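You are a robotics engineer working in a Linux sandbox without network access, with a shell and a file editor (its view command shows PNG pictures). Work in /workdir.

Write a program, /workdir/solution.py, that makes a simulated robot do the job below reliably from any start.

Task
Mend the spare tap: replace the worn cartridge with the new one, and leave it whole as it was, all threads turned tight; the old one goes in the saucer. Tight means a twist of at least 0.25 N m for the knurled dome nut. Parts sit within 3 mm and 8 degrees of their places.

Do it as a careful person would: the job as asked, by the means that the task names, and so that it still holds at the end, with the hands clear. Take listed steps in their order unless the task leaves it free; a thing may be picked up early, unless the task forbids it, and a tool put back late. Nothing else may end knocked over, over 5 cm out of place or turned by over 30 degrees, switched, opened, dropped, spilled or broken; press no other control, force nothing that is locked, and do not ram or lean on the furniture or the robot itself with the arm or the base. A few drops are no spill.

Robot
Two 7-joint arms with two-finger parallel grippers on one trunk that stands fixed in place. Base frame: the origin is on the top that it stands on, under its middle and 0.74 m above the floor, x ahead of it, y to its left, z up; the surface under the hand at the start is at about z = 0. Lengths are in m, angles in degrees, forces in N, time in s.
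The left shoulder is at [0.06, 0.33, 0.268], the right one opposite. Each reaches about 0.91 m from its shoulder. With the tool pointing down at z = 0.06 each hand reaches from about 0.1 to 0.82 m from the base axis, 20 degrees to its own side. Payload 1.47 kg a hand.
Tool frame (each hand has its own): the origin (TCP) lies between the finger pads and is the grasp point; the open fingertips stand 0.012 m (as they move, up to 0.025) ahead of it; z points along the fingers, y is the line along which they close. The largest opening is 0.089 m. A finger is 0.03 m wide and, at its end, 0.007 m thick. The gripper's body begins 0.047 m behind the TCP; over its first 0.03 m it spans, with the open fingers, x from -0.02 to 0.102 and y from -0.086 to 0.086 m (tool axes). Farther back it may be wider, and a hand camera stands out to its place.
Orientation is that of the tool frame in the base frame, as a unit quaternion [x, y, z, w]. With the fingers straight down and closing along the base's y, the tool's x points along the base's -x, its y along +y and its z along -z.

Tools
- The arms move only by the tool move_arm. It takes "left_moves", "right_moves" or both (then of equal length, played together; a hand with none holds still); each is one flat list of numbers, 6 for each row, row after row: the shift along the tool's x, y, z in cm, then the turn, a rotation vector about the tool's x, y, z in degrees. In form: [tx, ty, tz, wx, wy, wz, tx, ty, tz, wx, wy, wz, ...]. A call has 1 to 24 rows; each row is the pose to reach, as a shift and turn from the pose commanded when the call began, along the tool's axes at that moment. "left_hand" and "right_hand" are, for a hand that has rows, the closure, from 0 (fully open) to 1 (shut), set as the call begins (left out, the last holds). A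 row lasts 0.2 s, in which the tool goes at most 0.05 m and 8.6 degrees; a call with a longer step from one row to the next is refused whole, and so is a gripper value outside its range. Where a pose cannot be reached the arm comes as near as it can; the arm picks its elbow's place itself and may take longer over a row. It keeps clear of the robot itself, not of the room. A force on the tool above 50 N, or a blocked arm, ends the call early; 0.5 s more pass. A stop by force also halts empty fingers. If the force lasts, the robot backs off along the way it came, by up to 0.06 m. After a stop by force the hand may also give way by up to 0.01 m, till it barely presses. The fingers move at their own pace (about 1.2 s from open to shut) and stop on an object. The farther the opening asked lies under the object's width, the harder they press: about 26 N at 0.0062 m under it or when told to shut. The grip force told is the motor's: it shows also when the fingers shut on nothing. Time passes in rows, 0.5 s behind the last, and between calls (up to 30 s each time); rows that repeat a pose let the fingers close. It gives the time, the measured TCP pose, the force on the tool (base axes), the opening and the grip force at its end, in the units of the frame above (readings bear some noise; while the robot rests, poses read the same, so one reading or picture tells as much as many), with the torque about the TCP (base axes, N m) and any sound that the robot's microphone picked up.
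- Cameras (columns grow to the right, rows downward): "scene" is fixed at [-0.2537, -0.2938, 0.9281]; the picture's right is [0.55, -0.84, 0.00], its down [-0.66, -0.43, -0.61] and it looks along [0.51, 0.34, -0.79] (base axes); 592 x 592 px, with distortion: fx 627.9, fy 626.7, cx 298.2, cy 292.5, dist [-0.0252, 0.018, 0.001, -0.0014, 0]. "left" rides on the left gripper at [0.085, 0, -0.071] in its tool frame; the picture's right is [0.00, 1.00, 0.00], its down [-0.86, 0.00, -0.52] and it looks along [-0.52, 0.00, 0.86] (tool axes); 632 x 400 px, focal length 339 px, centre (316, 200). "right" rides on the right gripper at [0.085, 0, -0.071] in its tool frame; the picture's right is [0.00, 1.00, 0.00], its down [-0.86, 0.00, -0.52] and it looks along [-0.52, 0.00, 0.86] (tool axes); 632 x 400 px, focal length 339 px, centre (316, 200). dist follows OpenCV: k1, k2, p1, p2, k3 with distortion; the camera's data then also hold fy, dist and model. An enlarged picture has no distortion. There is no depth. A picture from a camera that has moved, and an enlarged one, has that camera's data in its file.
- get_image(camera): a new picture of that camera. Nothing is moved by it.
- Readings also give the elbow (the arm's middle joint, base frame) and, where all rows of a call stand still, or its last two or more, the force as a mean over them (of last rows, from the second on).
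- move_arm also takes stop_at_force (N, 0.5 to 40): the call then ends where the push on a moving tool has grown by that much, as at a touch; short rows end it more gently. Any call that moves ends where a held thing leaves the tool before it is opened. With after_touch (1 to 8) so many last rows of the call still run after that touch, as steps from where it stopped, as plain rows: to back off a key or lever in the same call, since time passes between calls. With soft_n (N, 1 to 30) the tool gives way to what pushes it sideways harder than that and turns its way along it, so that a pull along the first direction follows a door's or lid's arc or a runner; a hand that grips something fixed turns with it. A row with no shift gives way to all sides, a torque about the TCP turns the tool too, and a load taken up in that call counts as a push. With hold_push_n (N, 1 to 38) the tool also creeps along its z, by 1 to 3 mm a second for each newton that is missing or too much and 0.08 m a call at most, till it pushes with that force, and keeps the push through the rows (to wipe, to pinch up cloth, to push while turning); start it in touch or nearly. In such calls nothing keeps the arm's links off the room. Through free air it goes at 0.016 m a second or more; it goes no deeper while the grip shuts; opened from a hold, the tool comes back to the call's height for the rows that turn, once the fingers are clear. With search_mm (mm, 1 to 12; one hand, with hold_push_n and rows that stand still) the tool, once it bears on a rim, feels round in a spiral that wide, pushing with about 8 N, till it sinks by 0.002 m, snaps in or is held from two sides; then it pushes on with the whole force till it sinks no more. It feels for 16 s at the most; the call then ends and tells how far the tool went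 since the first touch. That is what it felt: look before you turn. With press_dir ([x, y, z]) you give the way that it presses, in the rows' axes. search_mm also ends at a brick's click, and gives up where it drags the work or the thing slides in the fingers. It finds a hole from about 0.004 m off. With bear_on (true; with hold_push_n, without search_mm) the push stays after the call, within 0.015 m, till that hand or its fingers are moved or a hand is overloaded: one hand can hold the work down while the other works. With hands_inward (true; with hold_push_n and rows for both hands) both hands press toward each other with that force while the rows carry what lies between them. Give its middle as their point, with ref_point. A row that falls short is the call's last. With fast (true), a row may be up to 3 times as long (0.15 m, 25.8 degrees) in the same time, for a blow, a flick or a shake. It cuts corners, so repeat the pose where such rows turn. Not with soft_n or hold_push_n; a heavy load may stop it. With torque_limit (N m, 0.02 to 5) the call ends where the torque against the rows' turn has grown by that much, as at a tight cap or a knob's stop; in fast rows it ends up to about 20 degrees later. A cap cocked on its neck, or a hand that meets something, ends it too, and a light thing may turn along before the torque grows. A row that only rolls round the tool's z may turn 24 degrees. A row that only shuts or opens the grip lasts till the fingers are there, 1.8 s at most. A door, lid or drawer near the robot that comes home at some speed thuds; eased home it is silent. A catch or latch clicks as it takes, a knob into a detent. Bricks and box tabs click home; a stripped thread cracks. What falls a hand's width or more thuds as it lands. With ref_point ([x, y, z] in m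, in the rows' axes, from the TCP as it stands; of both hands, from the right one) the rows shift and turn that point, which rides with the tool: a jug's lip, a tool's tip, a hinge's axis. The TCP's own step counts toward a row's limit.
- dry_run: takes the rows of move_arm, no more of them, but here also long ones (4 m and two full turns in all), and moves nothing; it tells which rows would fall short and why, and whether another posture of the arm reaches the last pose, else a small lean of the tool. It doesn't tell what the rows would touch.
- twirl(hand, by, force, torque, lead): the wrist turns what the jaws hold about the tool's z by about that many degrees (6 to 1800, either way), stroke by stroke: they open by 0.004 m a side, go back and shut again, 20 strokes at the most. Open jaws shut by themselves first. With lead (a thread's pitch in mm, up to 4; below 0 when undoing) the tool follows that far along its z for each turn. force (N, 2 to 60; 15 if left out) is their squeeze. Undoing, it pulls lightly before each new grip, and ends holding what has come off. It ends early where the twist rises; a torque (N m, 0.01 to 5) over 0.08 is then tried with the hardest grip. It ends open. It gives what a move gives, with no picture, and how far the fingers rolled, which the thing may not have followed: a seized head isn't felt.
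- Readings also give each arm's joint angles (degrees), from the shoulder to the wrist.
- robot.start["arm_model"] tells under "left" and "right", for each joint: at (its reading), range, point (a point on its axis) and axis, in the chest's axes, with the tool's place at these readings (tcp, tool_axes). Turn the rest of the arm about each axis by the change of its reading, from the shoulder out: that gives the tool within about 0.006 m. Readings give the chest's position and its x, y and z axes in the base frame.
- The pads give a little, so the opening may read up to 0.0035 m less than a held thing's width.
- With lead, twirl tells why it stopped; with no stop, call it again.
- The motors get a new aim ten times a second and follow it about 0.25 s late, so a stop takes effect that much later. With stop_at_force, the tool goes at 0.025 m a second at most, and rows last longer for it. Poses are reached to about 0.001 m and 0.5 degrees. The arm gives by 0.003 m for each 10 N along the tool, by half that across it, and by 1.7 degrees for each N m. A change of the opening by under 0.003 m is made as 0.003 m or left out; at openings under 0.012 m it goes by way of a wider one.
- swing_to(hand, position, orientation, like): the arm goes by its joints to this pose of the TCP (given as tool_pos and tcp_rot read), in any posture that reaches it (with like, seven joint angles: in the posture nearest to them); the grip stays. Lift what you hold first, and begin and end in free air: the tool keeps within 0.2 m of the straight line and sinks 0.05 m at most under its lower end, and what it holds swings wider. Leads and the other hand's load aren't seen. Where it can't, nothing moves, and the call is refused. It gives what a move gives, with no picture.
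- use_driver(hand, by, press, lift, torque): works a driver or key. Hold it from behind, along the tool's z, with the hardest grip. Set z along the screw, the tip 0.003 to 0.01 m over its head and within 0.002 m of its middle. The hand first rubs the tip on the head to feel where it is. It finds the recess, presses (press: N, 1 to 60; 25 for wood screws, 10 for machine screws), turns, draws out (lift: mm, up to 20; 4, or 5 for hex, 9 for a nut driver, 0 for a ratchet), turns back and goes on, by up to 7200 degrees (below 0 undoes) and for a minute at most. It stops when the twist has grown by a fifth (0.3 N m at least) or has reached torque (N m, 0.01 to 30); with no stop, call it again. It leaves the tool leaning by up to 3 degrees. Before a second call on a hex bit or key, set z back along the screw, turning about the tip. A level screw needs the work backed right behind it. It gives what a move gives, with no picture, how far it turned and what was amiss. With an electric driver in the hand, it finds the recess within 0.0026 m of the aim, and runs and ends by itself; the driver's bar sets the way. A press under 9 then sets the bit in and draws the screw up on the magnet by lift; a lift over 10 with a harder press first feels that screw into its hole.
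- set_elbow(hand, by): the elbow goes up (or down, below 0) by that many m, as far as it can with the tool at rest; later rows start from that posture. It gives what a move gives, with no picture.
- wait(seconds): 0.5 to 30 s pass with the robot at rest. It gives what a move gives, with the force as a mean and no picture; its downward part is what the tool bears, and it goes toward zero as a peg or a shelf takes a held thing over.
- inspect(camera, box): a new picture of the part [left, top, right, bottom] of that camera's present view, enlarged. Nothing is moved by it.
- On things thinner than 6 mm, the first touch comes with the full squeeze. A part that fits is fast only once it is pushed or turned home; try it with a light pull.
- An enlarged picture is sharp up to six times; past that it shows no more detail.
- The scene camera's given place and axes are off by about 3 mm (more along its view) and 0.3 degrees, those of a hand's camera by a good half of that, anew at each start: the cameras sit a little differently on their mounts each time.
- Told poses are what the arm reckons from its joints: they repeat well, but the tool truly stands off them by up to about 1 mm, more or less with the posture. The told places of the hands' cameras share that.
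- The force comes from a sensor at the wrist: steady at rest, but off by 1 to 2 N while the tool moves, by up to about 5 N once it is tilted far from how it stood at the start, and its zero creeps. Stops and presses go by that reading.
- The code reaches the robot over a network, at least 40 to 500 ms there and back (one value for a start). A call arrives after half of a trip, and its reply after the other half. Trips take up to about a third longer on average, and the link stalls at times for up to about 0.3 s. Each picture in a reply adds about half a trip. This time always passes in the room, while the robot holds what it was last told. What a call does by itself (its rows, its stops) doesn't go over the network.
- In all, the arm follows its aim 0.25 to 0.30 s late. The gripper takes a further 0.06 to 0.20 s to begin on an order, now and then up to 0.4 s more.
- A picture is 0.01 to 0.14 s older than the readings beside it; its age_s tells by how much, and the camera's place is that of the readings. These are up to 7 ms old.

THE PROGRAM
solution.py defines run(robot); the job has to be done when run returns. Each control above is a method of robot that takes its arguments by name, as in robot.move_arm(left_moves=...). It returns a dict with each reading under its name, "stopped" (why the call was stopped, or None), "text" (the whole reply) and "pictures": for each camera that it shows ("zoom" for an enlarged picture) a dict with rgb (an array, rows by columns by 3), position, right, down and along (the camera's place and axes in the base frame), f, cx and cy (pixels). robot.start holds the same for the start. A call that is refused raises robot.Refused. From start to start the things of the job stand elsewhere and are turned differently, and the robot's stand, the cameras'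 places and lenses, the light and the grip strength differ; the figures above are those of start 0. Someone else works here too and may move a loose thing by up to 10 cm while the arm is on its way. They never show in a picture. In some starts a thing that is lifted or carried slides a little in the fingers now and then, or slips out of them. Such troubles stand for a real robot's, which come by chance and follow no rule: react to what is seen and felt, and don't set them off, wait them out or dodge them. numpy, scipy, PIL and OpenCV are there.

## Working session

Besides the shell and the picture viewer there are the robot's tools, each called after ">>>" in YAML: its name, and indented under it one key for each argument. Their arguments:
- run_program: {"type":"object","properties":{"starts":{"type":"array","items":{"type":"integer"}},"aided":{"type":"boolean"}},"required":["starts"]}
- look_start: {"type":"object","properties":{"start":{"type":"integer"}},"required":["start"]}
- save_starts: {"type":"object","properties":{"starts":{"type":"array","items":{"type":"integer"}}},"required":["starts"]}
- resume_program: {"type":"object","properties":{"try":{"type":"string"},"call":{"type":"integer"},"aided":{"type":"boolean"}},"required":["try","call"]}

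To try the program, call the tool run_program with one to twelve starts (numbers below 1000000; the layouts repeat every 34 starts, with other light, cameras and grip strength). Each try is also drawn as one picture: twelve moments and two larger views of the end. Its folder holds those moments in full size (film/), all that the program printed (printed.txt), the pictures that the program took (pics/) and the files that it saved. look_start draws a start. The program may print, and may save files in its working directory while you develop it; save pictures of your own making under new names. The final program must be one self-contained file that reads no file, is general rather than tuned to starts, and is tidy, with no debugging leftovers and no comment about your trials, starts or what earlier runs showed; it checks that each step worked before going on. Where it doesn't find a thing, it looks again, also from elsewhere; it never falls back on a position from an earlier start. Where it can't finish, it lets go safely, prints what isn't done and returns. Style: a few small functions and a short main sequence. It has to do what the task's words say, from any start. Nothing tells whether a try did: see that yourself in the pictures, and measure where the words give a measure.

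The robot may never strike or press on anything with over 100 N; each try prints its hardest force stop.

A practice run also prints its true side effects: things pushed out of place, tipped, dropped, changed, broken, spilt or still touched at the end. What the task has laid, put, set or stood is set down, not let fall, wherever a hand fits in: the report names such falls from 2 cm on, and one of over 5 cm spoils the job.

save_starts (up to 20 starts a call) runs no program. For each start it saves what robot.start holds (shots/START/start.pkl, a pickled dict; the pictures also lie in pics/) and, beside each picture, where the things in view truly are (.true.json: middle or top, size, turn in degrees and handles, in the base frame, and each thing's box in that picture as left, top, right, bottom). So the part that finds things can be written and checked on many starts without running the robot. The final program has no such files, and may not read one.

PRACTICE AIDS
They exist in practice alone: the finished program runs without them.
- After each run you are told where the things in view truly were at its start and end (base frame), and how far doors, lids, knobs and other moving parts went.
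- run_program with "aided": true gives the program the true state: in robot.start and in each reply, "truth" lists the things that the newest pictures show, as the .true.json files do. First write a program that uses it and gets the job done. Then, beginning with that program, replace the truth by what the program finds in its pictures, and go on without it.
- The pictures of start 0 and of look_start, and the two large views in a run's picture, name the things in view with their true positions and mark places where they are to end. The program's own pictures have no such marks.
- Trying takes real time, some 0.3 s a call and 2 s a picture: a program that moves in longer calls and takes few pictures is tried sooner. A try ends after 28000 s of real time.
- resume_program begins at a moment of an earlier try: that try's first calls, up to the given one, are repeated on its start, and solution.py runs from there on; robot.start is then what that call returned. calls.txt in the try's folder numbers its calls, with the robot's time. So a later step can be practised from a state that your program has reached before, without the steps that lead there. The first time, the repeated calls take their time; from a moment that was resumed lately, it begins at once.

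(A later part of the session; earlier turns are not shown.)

View /workdir/pics/m.png

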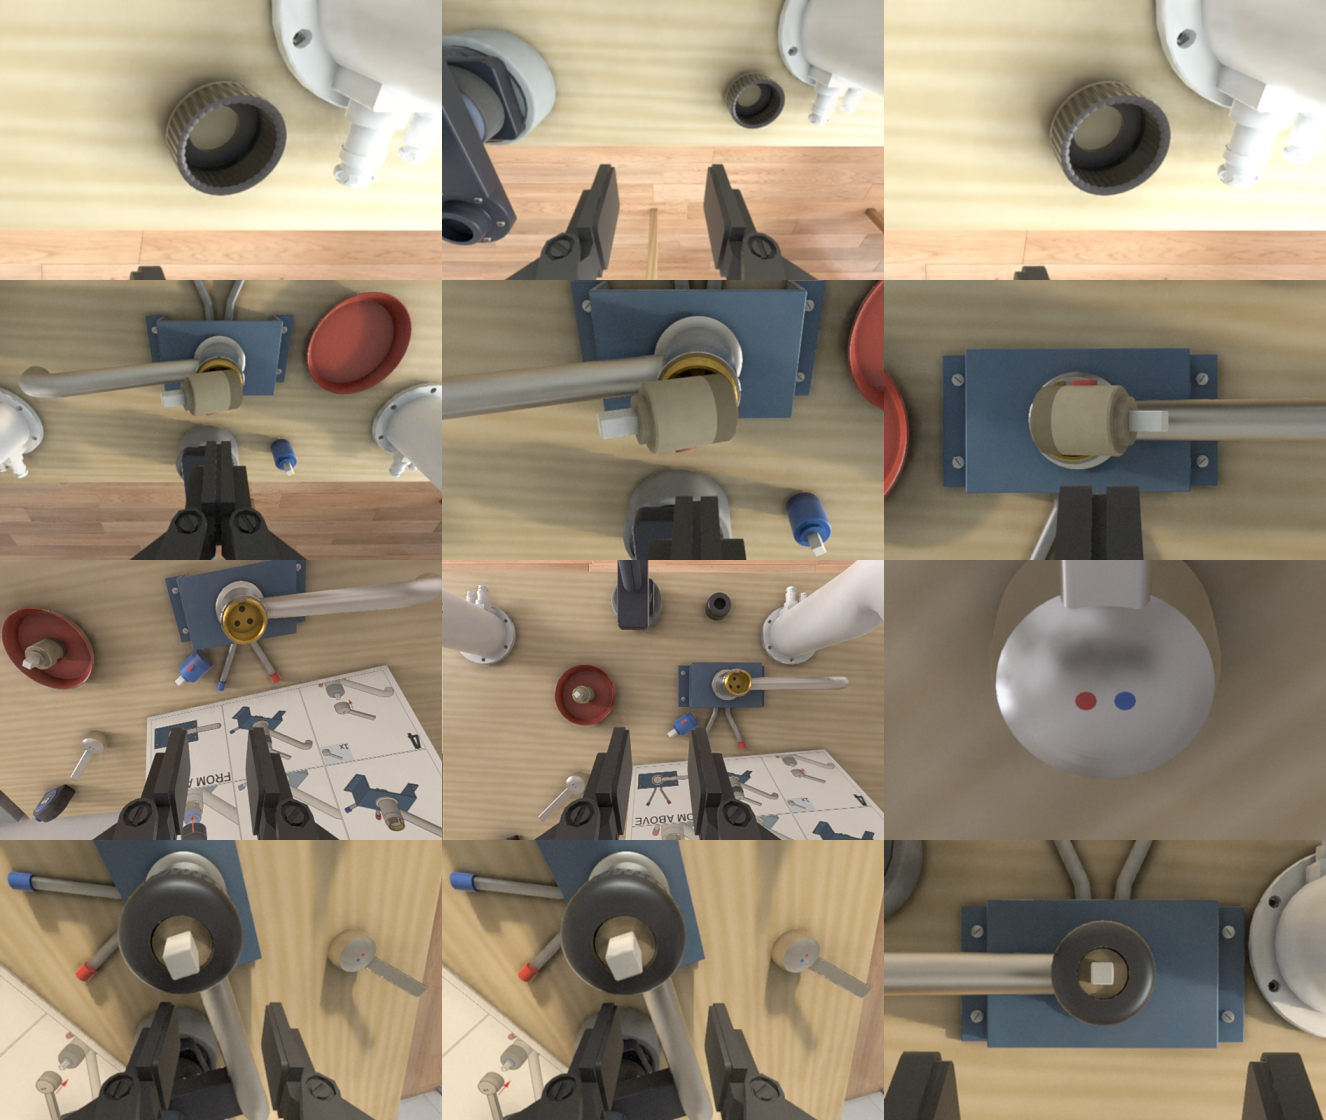

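```bash
cd /workdir && ls && wc -l dev/*.py && cat dev/head.py dev/kin.py dev/parts.py
```

```text
__pycache__
dev
lg.sh
mk.sh
mont.py
pics
runs
shots
solution.py
start0
  116 dev/aid.py
  177 dev/arm.py
   43 dev/base.py
   92 dev/bench.py
   20 dev/data.py
   10 dev/e0.py
   24 dev/e1.py
   36 dev/fake.py
   65 dev/head.py
  392 dev/job.py
   98 dev/kin.py
  101 dev/kin_old.py
   11 dev/lay.py
   12 dev/meas.py
   32 dev/ov.py
   18 dev/ov2.py
   50 dev/parts.py
  121 dev/see.py
   12 dev/show.py
   33 dev/t_kin.py
   27 dev/t_post.py
   29 dev/t_see.py
   18 dev/tri.py
   47 dev/x1.py
 1584 total
from contextlib import suppress
from dataclasses import dataclass

import cv2
import numpy as np
from numpy.linalg import inv, norm
from scipy import ndimage
from scipy.optimize import least_squares
from scipy.sparse.csgraph import dijkstra
from scipy.spatial.distance import cdist
from scipy.spatial.transform import Rotation as Rot

WIDE = 0.089  # the gripper's largest opening
RISE = 0.085  # how far above a grip the hand hovers
TALL = 0.28  # the height assumed for whatever else stands on the bench
PARKED = np.radians([-150, 0, 90, 75, 0, 105, 0])
RANDOM = np.random.default_rng(0)


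class Trouble(Exception):
    """A step did not work out."""


class Blocked(Trouble):
    """An arm has no way to where it should go."""


class Lost(Trouble):
    """The part of that name is not where it should be."""


# ---------------------------------------------------------------- geometry

def frame(position=(0, 0, 0), axes=np.eye(3)):
    pose = np.eye(4)
    pose[:3, :3], pose[:3, 3] = axes, position
    return pose


def turn(axis, degrees):
    return frame(axes=Rot.from_euler(axis, degrees, degrees=True).as_matrix())


def up(height):
    return frame((0, 0, height))


def standing(x, y, z, yaw):
    return frame((x, y, z)) @ turn("z", yaw)


def yaw_of(pose):
    return np.degrees(np.arctan2(pose[1, 0], pose[0, 0]))


def apply(pose, points):
    return np.asarray(points) @ pose[:3, :3].T + pose[:3, 3]


def step_between(start, end):
    """Shift (m) and rotation vector (degrees) from one pose to the other, in the first one's axes."""
    step = inv(start) @ end
    return step[:3, 3], Rot.from_matrix(step[:3, :3]).as_rotvec(degrees=True)


def beads(radius, *points):
    """Balls (x, y, z, r) that fill a tube through the points."""
    out = []
    for a, b in zip(points, points[1:] or points):
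        a, b = np.array(a, float), np.array(b, float)
        out += list(np.linspace(a, b, 1 + int(np.ceil(norm(b - a) / (0.9 * radius)))))
    return np.c_[np.array(out), np.full(len(out), radius)]


def carried(pose, balls):
    return np.c_[apply(pose, balls[:, :3]), balls[:, 3]]


def gaps(centres, radii, balls):
    """Least gap between each set of balls (n, k, 3) and the other balls."""
    between = cdist(centres.reshape(-1, 3), balls[:, :3]) - balls[:, 3]
    return (between.min(1).reshape(centres.shape[:2]) - radii).min(1)


def hand_balls(opening):
    """The gripper and its camera in the tool frame."""
    tip, y = 0.025 - 0.013 * (opening / WIDE) ** 2, opening / 2
    balls = [beads(0.038, (0, -0.02, -0.087), (0, 0.02, -0.087)), beads(0.044, (0, 0, -0.13)),
             beads(0.02, (-0.04, 0, -0.11)), beads(0.022, (0.083, 0, -0.071), (0.05, 0, -0.11))]
    for s in (-1, 1):
        balls += [beads(0.02, (0, s * (y + 0.022), -0.052)), beads(0.015, (0, s * (y + 0.008), tip - 0.035)),
                  beads(0.007, (-0.009, s * (y + 0.003), tip - 0.007), (0.009, s * (y + 0.003), tip - 0.007))]
    return np.vstack(balls)


DOWN = turn("x", 180)
MAST = np.vstack([beads(0.02, (0, 0, 0.11), (-0.17, 0, 0.74)), beads(0.07, (-0.13, 0, 0.82)),
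                  beads(0.048, (0, 0, 0), (0, 0, 0.06)),
                  beads(0.012, (-0.1, 0.013, 0.1), (0.068, 0.013, 0.1), (0.068, -0.013, 0.1), (-0.1, -0.013, 0.1))])


class Chain:
    """One arm's kinematics and outline, for many postures at once."""

    def __init__(self, model, chest):
        self.at = np.radians(model["at"])
        self.low, self.high = np.radians(model["range"]).T
        self.point, self.axis = np.array(model["point"]) + chest, np.array(model["axis"])
        self.axis /= norm(self.axis, axis=1, keepdims=True)
        self.tool = frame(np.array(model["tcp"]) + chest, Rot.from_matrix(np.array(model["tool_axes"]).T).as_matrix())
        shoulder, top, elbow, wrist = self.point[1:5]
        side = self.axis[[1, 3, 5]] * self.axis[0, 2]
        upper = (top - shoulder) / norm(top - shoulder)
        fore = self.axis[4] * np.sign(self.axis[4] @ (wrist - elbow))
        housing, neck, root = shoulder + 0.085 * side[0], shoulder + 0.11 * upper, wrist - 0.255 * fore
        links = [beads(0.048, shoulder, housing), beads(0.046, housing + 0.05 * upper, housing + 0.11 * upper, neck),
                 beads(0.046, neck, top - 0.08 * upper, elbow, elbow - 0.085 * side[1]),
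                 beads(0.043, elbow - 0.085 * side[1], root - 0.07 * side[1], root),
                 beads(0.04, root, wrist - 0.12 * fore, wrist - 0.06 * side[2], wrist),
                 beads(0.04, wrist, *apply(self.tool, [(0, 0, -0.247), (0, 0, -0.17)]))]
        self.balls = np.vstack(links)
        self.link = np.repeat(range(6), [len(balls) for balls in links])
        self.column = beads(0.052, shoulder * (1, 1, 0), shoulder - (0, 0, 0.05))

    def frames(self, q):
        """How each link has moved, (n, 7, 4, 4)."""
        step = np.tile(np.eye(4), (len(q), 7, 1, 1))
        turns = Rot.from_rotvec(((q - self.at)[..., None] * self.axis).reshape(-1, 3))
        step[..., :3, :3] = turns.as_matrix().reshape(-1, 7, 3, 3)
        step[..., :3, 3] = self.point - np.einsum("nkij,kj->nki", step[..., :3, :3], self.point)
        for k in range(1, 7):
            step[:, k] = step[:, k - 1] @ step[:, k]
        return step

    def poses(self, q):
        return self.frames(q)[:, 6] @ self.tool

    def solve(self, goals, q, steps=30):
        """Postures near the seeds q for the goal poses, and which of them got there."""
        for _ in range(steps):
            f = self.frames(q)
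            now = f[:, 6] @ self.tool
            spin = Rot.from_matrix(goals[..., :3, :3] @ now[:, :3, :3].transpose(0, 2, 1)).as_rotvec()
            error = np.c_[goals[..., :3, 3] - now[:, :3, 3], 0.2 * spin]
            axes = np.einsum("nkij,kj->nki", f[..., :3, :3], self.axis)
            points = np.einsum("nkij,kj->nki", f[..., :3, :3], self.point) + f[..., :3, 3]
            jac = np.concatenate([np.cross(axes, now[:, None, :3, 3] - points), 0.2 * axes], 2)
            dq = (jac @ np.linalg.solve(jac.transpose(0, 2, 1) @ jac + 2e-4 * np.eye(6), error[..., None]))[..., 0]
            q = np.clip(q + dq / np.maximum(1, abs(dq).max(1, keepdims=True) / 0.5), self.low, self.high)
        return q, norm(error, axis=1) < 0.001

    def slack(self, q):
        """Degrees left to the nearest joint limit."""
        return np.degrees(np.minimum(q - self.low, self.high - q).min(-1))

    def outline(self, q, hand):
        """Centres (n, k, 3), radii and link numbers of the balls of the arm and of `hand`."""
        balls = np.vstack([self.balls, carried(self.tool, hand)])
        link = np.r_[self.link, np.full(len(hand), 6)]
        f = self.frames(q)[:, link]
        return np.einsum("nkij,kj->nki", f[..., :3, :3], balls[:, :3]) + f[..., :3, 3], balls[:, 3], link


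# ---------------------------------------------------------------- the parts
# A part's frame lies under its axis; x points along the lever, the spout or the lug.

@dataclass
class Part:
    balls: np.ndarray  # its bulk
    colour: str = None
    shape: np.ndarray = None  # points whose hull is the piece of that colour
    seat: np.ndarray = None  # its place in the tap's frame
    width: float = 0  # between the jaws
    grips: list = ()  # poses of the tool on it


def rings(*sizes):
    """Points on circles (radius, height) round the z axis."""
    angles = np.linspace(0, 2 * np.pi, 48, endpoint=False)
    return np.array([(radius * np.cos(a), radius * np.sin(a), z) for radius, z in sizes for a in angles])


def grip_at(height, yaw, lean=0):
    """The tool's pose on a part, leaning about the middle of the pads' ends."""
    return up(height - 0.015) @ turn("z", yaw) @ DOWN @ turn("y", lean) @ up(-0.017 if lean else -0.015)


DOTS = np.array([(0, 0.0034, 0.027), (0, -0.0034, 0.027)])  # the handle's red and blue dot
PITCH = 0.0015  # of the nut's thread
LUG = (0.0195, 0.021)  # radius and height of its middle
CARTRIDGE = Part(
    np.vstack([beads(0.019, (0, 0, 0.015), (0, 0, 0.03)), beads(0.008, (0, 0, 0.057))]),
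    "blue", rings((0.0175, 0), (0.0175, 0.04), (0.012, 0.046)),
    standing(0, 0, 0.097, 90), 0.010, [grip_at(0.073, yaw, lean) for lean in (0, 25, -25) for yaw in (0, 90, -90, 180)])
PARTS = {
    "tap": Part(
        np.vstack([beads(0.026, (0, 0, 0.05), (0, 0, 0.105)), beads(0.014, (0.04, 0, 0.078), (0.175, 0, 0.125)),
                   beads(0.026, (-0.05, 0.02, 0.022), (0.05, 0.02, 0.022), (0.05, -0.02, 0.022), (-0.05, -0.02, 0.022)),
                   beads(0.018, (-0.05, -0.125, 0.012), (0, -0.04, 0.012), (0.05, -0.125, 0.012))]),
        "teal", np.array([(s * x, y, z) for x, z in ((0.093, 0), (0.07, 0.045)) for s in (-1, 1) for y in (-0.044, 0.044)])),
    "saucer": Part(
        beads(0.018, *rings((0.048, 0.008))[[*range(0, 48, 6), 0]]), "red", rings((0.055, 0), (0.064, 0.023))),
    "handle": Part(
        np.vstack([beads(0.022, (0, 0, 0.012)), beads(0.011, (0.025, 0, 0.025), (0.085, 0, 0.036))]),
        seat=up(0.144), width=0.042, grips=[grip_at(0.024, yaw) for yaw in (0, 180)]),
    "nut": Part(
        beads(0.026, (0, 0, 0.012)), "dark", rings((0.0255, 0), (0.0255, 0.018), (0.023, 0.025), (0.018, 0.029)),
        up(0.114), 0.051, [grip_at(0.023, yaw) for yaw in range(0, 360, 45)]),
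    "worn cartridge": CARTRIDGE,
    "new cartridge": CARTRIDGE,
}
```

```bash
cd /workdir && cat dev/arm.py
```

```text
# ---------------------------------------------------------------- the arms

class Arm:
    """One arm: finds clear postures and ways, and runs them."""

    def __init__(self, bench, side):
        self.bench, self.side = bench, side
        self.chain = Chain(bench.state["arm_model"][side], np.array(bench.state["chest position"]))
        self.aim = self.pose  # the pose last commanded
        self.holds, self.grip = None, None  # the part in the jaws, and the tool's pose in its frame
        self.at_tap = None  # the posture in which the tap was measured

    def __getitem__(self, reading):
        return np.array(self.bench.state[f"{self.side}_{reading}"])

    @property
    def pose(self):
        return frame(self["tool_pos"], Rot.from_quat(self["tcp_rot"]).as_matrix())

    @property
    def q(self):
        return np.radians(self["joint angles"])

    def hand(self, opening=None):
        """Balls of the gripper and of what it holds."""
        balls = hand_balls(self["opening"] if opening is None else opening)
        return np.vstack([balls, carried(inv(self.grip), PARTS[self.holds].balls)]) if self.holds else balls

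    def bulk(self):
        centres, radii, _ = self.chain.outline(self.q[None], self.hand())
        return np.vstack([np.c_[centres[0], radii], self.chain.column])

    def room(self, q, hand, over=None, alone=False):
        """Least gaps (2, n) to the robot itself and to the bench, leaving out what stands under the point `over`."""
        centres, radii, link = self.chain.outline(q, hand)
        near, far, free = link <= 1, link >= 4, link >= 2
        own = norm(centres[:, near, None] - centres[:, None, far], axis=3) - radii[near, None] - radii[far]
        rest = np.vstack([MAST] + [arm.chain.column if alone else arm.bulk() for arm in self.bench.arms if arm is not self])
        robot = [own.min((1, 2)), gaps(centres, radii, rest), gaps(centres[:, free], radii[free], self.chain.column)]
        return np.array([np.min(robot, 0), self.bench.room(centres[:, free], radii[free], over)])

    def postures(self, goals, opening, rise=RISE, seeds=20, like=None, alone=False):
        """For each goal pose, the best hover posture from which the hand can come down on it, and its cost."""
        goals = np.repeat(goals, seeds, 0)
        q = np.radians(RANDOM.uniform([-20, -60, -70, 90, -30, 30, -170], [20, 30, 70, 165, 30, 100, 170], (len(goals), 7)))
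        dx, dy, _ = (goals[:, :3, 3] - self.chain.point[1]).T
        q[:, 0] += np.arctan2(dy, dx) * self.chain.axis[0, 2] - q[:, 2]
        q[::4, :6] = (self.q if like is None else like)[:6]
        low, good = self.chain.solve(goals, q)
        middle = self.chain.solve(up(rise / 2) @ goals, low, 10)[0]
        high, reached = self.chain.solve(up(rise) @ goals, middle, 10)
        gap = np.min([self.room(q, hand_balls(opening), goals[0, :3, 3], alone) for q in (low, middle, high)], 0)
        slack = self.chain.slack(np.array([low, high])).min(0)
        elbow = self.chain.frames(low)[:, 2, 2] @ np.r_[self.chain.point[3], 1]
        cost = ((np.maximum(0, 0.04 - gap) / 0.012) ** 2).sum(0) + np.maximum(0, 2 - slack / 10) ** 2 + 8 * (0.57 - elbow)
        cost += norm(high - low, axis=1) + 0.2 * norm(high - self.q, axis=1) + 30 * (1 + goals[:, 2, 2]) + abs(high[:, [2, 4]]).sum(1)
        if like is not None:
            cost += norm((high - like)[:, :6], axis=1)
        good &= reached & (gap.min(0) > 0.002) & (slack > 3) & (high[:, 5] > 0) & (abs(high[:, [2, 4]]) < 1.7).all(1)
        cost[~good] = np.inf
        best = cost.reshape(-1, seeds).argmin(1) + np.arange(0, len(goals), seeds)
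        return high[best], cost[best]

    def route(self, goal):
        """Postures on a clear way through the air to the goal posture."""
        hand, ends = self.hand(), np.array([self.q, goal])
        lean = np.cos(np.radians(50 if self.holds else 110))
        end_room = self.room(ends, hand)[..., None, :] - 0.003

        def clear(q):
            need = np.minimum(0.03, (end_room + 0.02 * cdist(q, ends)).min(-1))
            return (self.room(q, hand) > need).all(0) & (-self.chain.poses(q)[:, 2, 2] > lean)

        above = [self.chain.solve(up(height) @ self.chain.poses(ends), ends, 15)[0] for height in (0.05, 0.1, 0.16, 0.24, 0.32)]
        between = ends[0] + RANDOM.uniform(-0.3, 1.3, (120, 1)).clip(0, 1) * (ends[1] - ends[0])
        poses = self.chain.poses(between)
        poses[:, :3, 3] += RANDOM.normal((0, 0, 0.12), 0.12, (120, 3))
        nodes = np.vstack([ends, *above, self.chain.solve(poses, between + RANDOM.normal(0, 0.2, (120, 7)), 12)[0]])
        toll = np.where(np.arange(len(nodes)) < 12, 0.3, 2.0)
        toll[2:][~clear(nodes[2:]) | (self.chain.slack(nodes[2:]) < 3)] = np.inf
        weighted = nodes * (1, 1.5, 1, 1, 0.7, 0.7, 0.4)
        cost, tried = cdist(weighted, weighted) + toll, set()
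        for _ in range(400):
            before, way = dijkstra(cost, indices=1, return_predecessors=True)[1], [0]
            while before[way[-1]] >= 0:
                way.append(before[way[-1]])
            if way == [0]:
                break
            for a, b in set(zip(way, way[1:])) - tried:
                if not clear(np.linspace(nodes[a], nodes[b], 3 + int(abs(nodes[a] - nodes[b]).max() / 0.06))).all():
                    cost[a, b] = cost[b, a] = np.inf
                    break
                tried.add((a, b))
            else:
                return nodes[way[1:]]
        raise Blocked(f"the {self.side} arm finds no clear way")

    def swing(self, q, pose=None):
        """Go to the posture by the joints, in legs short enough for the robot to take them as they are."""
        line = self.chain.poses(np.linspace(self.q, q, 11))
        track = line[:, :3, 3]
        if (norm(track - np.linspace(track[0], track[-1], 11), axis=1).max() > 0.12
                or track[:, 2].min() < track[[0, -1], 2].min() - 0.03):
            self.swing((self.q + q) / 2)
            return self.swing(q, pose)
        pose = line[-1] if pose is None else pose
        reply = self.bench.call("swing_to", hand=self.side, position=pose[:3, 3].tolist(), like=np.degrees(q).tolist(),
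                                orientation=Rot.from_matrix(pose[:3, :3]).as_quat().tolist())
        self.aim = self.pose if reply["stopped"] else pose
        if reply["stopped"]:
            raise Trouble(f"the {self.side} arm was stopped on its way")

    def travel(self, q, pose=None):
        for via in self.route(q)[:-1]:
            self.swing(via)
        self.swing(q, pose)

    def approach(self, goals, opening, rise=RISE, like=None):
        """Hover over whichever of the goal poses is best to reach, and return its number."""
        for seeds in (20, 80):
            hovers, costs = self.postures(goals, opening, rise, seeds, like)
            for k in np.argsort(costs)[:min(3, np.isfinite(costs).sum())]:
                with suppress(Blocked):
                    self.travel(hovers[k], up(rise) @ goals[k])
                    if self.reaches(goals[k]):
                        return k
        raise Blocked(f"the {self.side} arm cannot get there")

    def reaches(self, goal):
        shift, spin = step_between(self.aim, goal)
        return "short" not in self.bench.call("dry_run", **{f"{self.side}_moves": np.r_[100 * shift, spin].tolist()})["text"]

    def rows(self, rows, **options):
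        reply = self.bench.call("move_arm", **{f"{self.side}_moves": np.ravel(rows).tolist()}, **options)
        last = frame(np.array(rows[-1][:3]) / 100, Rot.from_rotvec(rows[-1][3:], degrees=True).as_matrix())
        self.aim = self.pose if reply["stopped"] or "hold_push_n" in options else self.aim @ last
        return reply

    def move(self, goal, step=0.02, **options):
        """Go straight to the pose, `step` a row."""
        while True:
            shift, spin = step_between(self.aim, goal)
            count = int(np.ceil(max(norm(shift) / step, norm(spin) / 8, 1)))
            reply = self.rows([np.r_[100 * shift, spin] * k / count for k in range(1, min(count, 24) + 1)], **options)
            if count <= 24 or reply["stopped"]:
                return reply

    def settle(self, goal):
        """Go to the pose in free air, and take up what error is left."""
        self.move(goal)
        if norm(self.pose[:3, 3] - goal[:3, 3]) > 0.0008:
            self.aim = self.pose
            self.move(goal)

    def roll(self, degrees, sink=0.0, step=24, **options):
        count = int(np.ceil(abs(degrees) / step)) or 1
        return self.rows([[0, 0, 100 * sink * k / count, 0, 0, degrees * k / count] for k in range(1, count + 1)], **options)

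    def jaws(self, opening):
        self.rows([[0.0] * 6], **{f"{self.side}_hand": float(np.clip(1 - opening / WIDE, 0, 1))})

    def rolled(self, q, degrees):
        """The posture with the hand rolled about its z by the last joint alone."""
        return q + np.multiply.outer(np.radians(degrees), np.eye(7)[6]) * np.sign(self.chain.axis[6] @ self.chain.tool[:3, 2])

    def free_roll(self, opening):
        """The ends of a clear roll of up to 240 degrees about the wrist's middle, from where the hand stands."""
        turns = np.arange(-350, 351, 5)
        q = self.rolled(self.q, turns)
        gap = self.room(q, hand_balls(opening), self.pose[:3, 3])
        barred = (gap < np.minimum(0.015, gap[:, turns == 0] - 0.002)).any(0) | (abs(q[:, 6]) > np.radians(165))
        low, high = turns[barred & (turns < 0)].max() + 5, turns[barred & (turns > 0)].min() - 5
        half = min(120, (high - low) / 2)
        middle = np.clip(turns[abs(q[:, 6]).argmin()], low + half, high - half)
        return middle - half, middle + half
```

```bash
cd /workdir && cat dev/see.py dev/bench.py
```

```text
# ---------------------------------------------------------------- seeing

class Picture:
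    """A picture with its camera, and its colours as logs of their ratio to the bench top's."""

    def __init__(self, data, mount, bare=None, wood=None):
        self.told = frame(data["position"], np.c_[data["right"], data["down"], data["along"]])
        self.pose = self.told @ mount
        self.focal, self.centre = np.array([data["f"], data.get("fy", data["f"])]), np.array([data["cx"], data["cy"]])
        rgb = cv2.GaussianBlur(np.asarray(data["rgb"], np.float32), (0, 0), 1) + 3
        if "dist" in data:
            matrix = np.c_[np.diag([*self.focal, 1])[:, :2], [*self.centre, 1]]
            rgb = np.maximum(cv2.undistort(rgb, matrix, np.array(data["dist"])), 3)
        self.size = np.array(rgb.shape[1::-1])
        self.wood = wood
        if bare is not None:
            colours = self.sample(rgb, bare)
            colours = colours[colours[:, 2] < 0.88 * colours[:, 0]]
            self.wood = np.median(colours, 0) if len(colours) > 30 or wood is None else wood
        r, g, b = np.log(rgb / self.wood).transpose(2, 0, 1)
        red, blue, light = r - g, b - g, (r + g + b) / 3
        warm, violet = (blue - red < 0.15) & (light > -1), blue + 0.5 * red
        self.masks = {"warm": warm, "wood": warm & (abs(red + 0.5 * blue) < 0.065), "red": red > 0.3,
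                      "blue": (violet > 0.38) & (red < -0.05), "teal": (violet < 0.38) & (blue > 0.3) & (red < -0.22),
                      "dark": (light < -0.45) & (blue - red > 0.12) | (light < -1.1)}
        self.redness = r - b

    def project(self, points, pose=None):
        local = apply(inv(self.pose if pose is None else pose), points)
        return local[..., :2] / np.maximum(local[..., 2:], 1e-3) * self.focal + self.centre

    def onto(self, pixel, height):
        """Where the pixel's ray meets the level plane at that height."""
        ray = self.pose[:3, :3] @ np.r_[(pixel - self.centre) / self.focal, 1]
        return self.pose[:3, 3] + ray * (height - self.pose[2, 3]) / min(ray[2], -1e-3)

    def scale(self, point):
        """Pixels to the metre there."""
        return self.focal[0] / max(apply(inv(self.pose), point)[2], 1e-3)

    def sample(self, image, points):
        """The image's values at the points; zero for those out of view."""
        pixels = self.project(points).round().astype(int).clip(-1, self.size) + 1
        return np.pad(image, [(1, 1), (1, 1), (0, 0)][:image.ndim])[pixels[..., 1], pixels[..., 0]]

    def blobs(self, mask, join=0):
        """The pixels (column, row) of each patch of the mask; patches within `join` pixels count as one."""
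        labels = ndimage.label(cv2.dilate(mask.astype(np.uint8), np.ones((join + 1, join + 1))))[0] * mask
        return [np.c_[columns, rows] for rows, columns in ndimage.value_indices(labels, ignore_value=0).values() if len(rows) > 8]


COMPASS = np.array([np.cos(np.linspace(0, 2 * np.pi, 49)[1:]), np.sin(np.linspace(0, 2 * np.pi, 49)[1:])])


def fit_outline(view, pixels, shape, pose_of, guess, slack):
    """Fit a convex shape round the pixels, of which some may be hidden: its pose and the share of its outline that agrees."""
    extent = (cv2.convexHull(pixels.astype(np.int32))[:, 0] @ COMPASS).max(0) + 0.5
    unit = max(slack * view.scale(pose_of(guess)[:3, 3]), 1.2)

    def excess(values):
        return (extent - (view.project(apply(pose_of(values), shape)) @ COMPASS).max(0)) / unit

    def errors(values):
        over = excess(values)
        return np.where(over > 0, over, -np.sqrt(np.log1p(over ** 2)))

    values = least_squares(errors, guess, x_scale="jac", max_nfev=40).x
    return pose_of(values), np.mean(abs(excess(values)) < 1.5) - np.mean(excess(values) > 3)


def find_shape(view, name, slack=0.002):
    """The part's pose on the bench by its colour and outline, with a score up to 1."""
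    part, found = PARTS[name], [(None, 0)]
    for pixels in view.blobs(view.masks[part.colour], 2):
        middle = view.onto(pixels.mean(0), part.shape[:, 2].mean())
        outline = view.project(part.shape + middle * (1, 1, 0)).astype(np.float32)
        if not 0.25 < len(pixels) / max(cv2.contourArea(cv2.convexHull(outline)), 1) < 1.4 or abs(middle).max() > 0.75:
            continue
        for yaw in (0, 60, 120) if name == "tap" else (0,):
            pose, agree = fit_outline(view, pixels, part.shape, lambda v: standing(v[0], v[1], 0, yaw + sum(v[2:])),
                                      [*middle[:2], 1.0][:2 + (name == "tap")], slack)
            around = apply(pose, part.shape * (1.3, 1.3, 1))
            around = around[~view.sample(view.masks[part.colour], around)]
            found.append((pose, agree * min(1, 2 * view.sample(view.masks["warm"], around).sum() / max(len(around), 1))))
    return max(found, key=lambda candidate: candidate[1])


def find_dots(view, height):
    """The handle's pose by its red and blue dots, which lie at that height, and their pixels."""
    span = int(0.006 * view.scale(view.onto(view.size / 2, height))) | 1
    disc, dots = cv2.getStructuringElement(cv2.MORPH_ELLIPSE, (span, span)), []
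    for sign in (1, -1):
        peaks = cv2.morphologyEx(sign * view.redness, cv2.MORPH_TOPHAT, disc)
        dots.append([])
        for pixels in view.blobs(peaks > 0.2):
            weights = peaks[pixels[:, 1], pixels[:, 0]]
            pixels = pixels[weights > 0.5 * np.percentile(weights, 90)]
            point = view.onto(pixels.mean(0), height)
            if 0.0022 < 4 * np.sqrt(np.linalg.eigvalsh(np.cov(pixels.T, bias=True))[1]) / view.scale(point) < 0.0052:
                dots[-1].append((weights.mean(), pixels.mean(0), point))
    pairs = [(min(red[0], blue[0]), red, blue) for red in dots[0] for blue in dots[1]
             if abs(norm(red[2] - blue[2]) - 2 * DOTS[0, 1]) < 0.0012]
    if not pairs:
        return None, None
    _, red, blue = max(pairs, key=lambda pair: pair[0])
    (x, y, _), (dx, dy, _) = (red[2] + blue[2]) / 2, red[2] - blue[2]
    return standing(x, y, height - DOTS[0, 2], np.degrees(np.arctan2(-dx, dy))), np.array([red[1], blue[1]])


def find_lug(view, pose):
    """How far about its axis, in degrees, the lug of a cartridge at that pose lies from the pose's x, if it shows."""
    yaws = np.arange(-180, 180, 2)
    ring = apply(pose, LUG[0] * np.c_[np.cos(np.radians(yaws)), np.sin(np.radians(yaws)), 0 * yaws] + (0, 0, LUG[1]))
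    scale, found = view.scale(pose[:3, 3]), []
    for pixels in view.blobs(view.masks["red"]):
        off = norm(view.project(ring) - pixels.mean(0), axis=1) / scale
        if off.min() < 0.004 and 3e-6 < len(pixels) / scale ** 2 < 1e-4:
            found.append((len(pixels), yaws[off.argmin()]))
    return max(found)[1] if found else None


# ---------------------------------------------------------------- the bench

CELL = 0.01
CELLS = np.stack(np.meshgrid(np.arange(-0.3, 0.7, CELL), np.arange(-0.7, 0.8, CELL), [0.0], indexing="ij"), -1)[:, :, 0]


def at_cells(grid, points):
    """The map's values under the points."""
    index = np.rint((points[..., :2] - CELLS[0, 0, :2]) / CELL).astype(int).clip(0, np.array(grid.shape) - 1)
    return grid[index[..., 0], index[..., 1]]


def distance_to(cells):
    return ndimage.distance_transform_edt(~cells) * CELL


class Bench:
    """The link to the robot, and what is known of the things round it."""

    def __init__(self, robot):
        self.robot, self.state = robot, dict(robot.start)
        self.arms = [Arm(self, side) for side in ("right", "left")]
        self.places = {}  # the pose of each part that is not in a hand
        self.mounts = {camera: np.eye(4) for camera in ("scene", "left", "right")}  # corrections to the cameras' poses
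        self.woods = {}  # the bench top's colour in each camera
        self.bare = np.zeros(CELLS.shape[:2], bool)  # where the top was seen bare
        self.low = self.bare.copy()  # where the top or the floor was seen
        self.open = np.zeros(CELLS.shape[:2])  # distance to anything that may be tall

    def call(self, control, **arguments):
        try:
            reply = getattr(self.robot, control)(**arguments)
        except self.robot.Refused as refusal:
            raise Blocked(f"{control} was refused: {refusal}")
        self.state.update(reply)
        return reply

    def picture(self, camera):
        data = self.call("get_image", camera=camera)["pictures"][camera]
        ahead = (abs(CELLS[..., 0] - 0.17) < 0.12) & (abs(CELLS[..., 1]) < 0.3)
        view = Picture(data, self.mounts[camera], CELLS[self.bare | ahead], self.woods.get(camera))
        self.woods[camera] = view.wood
        return view

    def map_from(self, view):
        for seen, colour in ((self.bare, "wood"), (self.low, "warm")):
            seen |= view.sample(ndimage.binary_opening(view.masks[colour], np.ones((5, 5))), CELLS)
        self.chart()

    def zoom(self, camera, view, point, radius):
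        """An enlarged picture of the surroundings of a point in the camera's present view."""
        half = np.clip(radius * view.scale(point), 33, view.size.min() / 2 - 1)
        middle = np.clip(view.project(point), half, view.size - half - 1)
        box = np.r_[middle - half, middle + half].round().astype(int).tolist()
        return Picture(self.call("inspect", camera=camera, box=box)["pictures"]["zoom"], self.mounts[camera], wood=view.wood)

    def things(self):
        return np.vstack([[(9, 9, 9, 0)]] + [carried(place, PARTS[name].balls) for name, place in self.places.items()])

    def beside(self, balls):
        """How far each cell of the map lies from the balls, seen from above."""
        return (cdist(CELLS[..., :2].reshape(-1, 2), balls[:, :2]) - balls[:, 3]).min(1).reshape(self.bare.shape)

    def chart(self):
        """Whatever hides a wide patch of the top, and is not known, may be tall."""
        known = self.beside(np.vstack([self.things(), MAST[MAST[:, 2] < 0.12]] + [arm.chain.column for arm in self.arms])) < 0.04
        self.open = distance_to(ndimage.binary_opening(~(self.low | known), np.ones((5, 5))))

    def room(self, centres, radii, over=None):
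        """Least gap from each set of balls to the bench and what stands on it."""
        things, x, z = self.things(), centres[..., 0], centres[..., 2]
        free = [np.maximum(at_cells(self.open, centres), z - TALL), x + 0.26, 0.58 - x]
        if over is None:
            free.append(z)
        else:
            things = things[norm(things[:, :2] - over[:2], axis=1) > 0.025]
        return np.minimum((np.min(free, 0) - radii).min(1), gaps(centres, radii, things))

    def free_spots(self, arms):
        """Points of the bare top with room round them that the arms reach with ease, and their merit, best first."""
        edge = distance_to(ndimage.binary_opening(~self.bare, np.ones((2, 2))))
        clear = np.minimum(self.beside(np.vstack([self.things(), MAST])), self.open)
        merit = np.minimum(edge, 0.08) + np.minimum(clear, 0.12) - 0.1 * norm(CELLS - self.places["tap"][:3, 3], axis=2)
        for arm in arms:
            merit -= 0.5 * np.maximum(0, abs(norm(CELLS - arm.chain.column[0, :3], axis=2) - 0.37) - 0.1)
        merit[(edge < 0.04) | (clear < 0.06)] = -9
        while merit.max() > -9:
            spot = CELLS[np.unravel_index(merit.argmax(), merit.shape)]
            yield spot, merit.max()
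            merit[norm(CELLS - spot, axis=2) < 0.04] = -9
```

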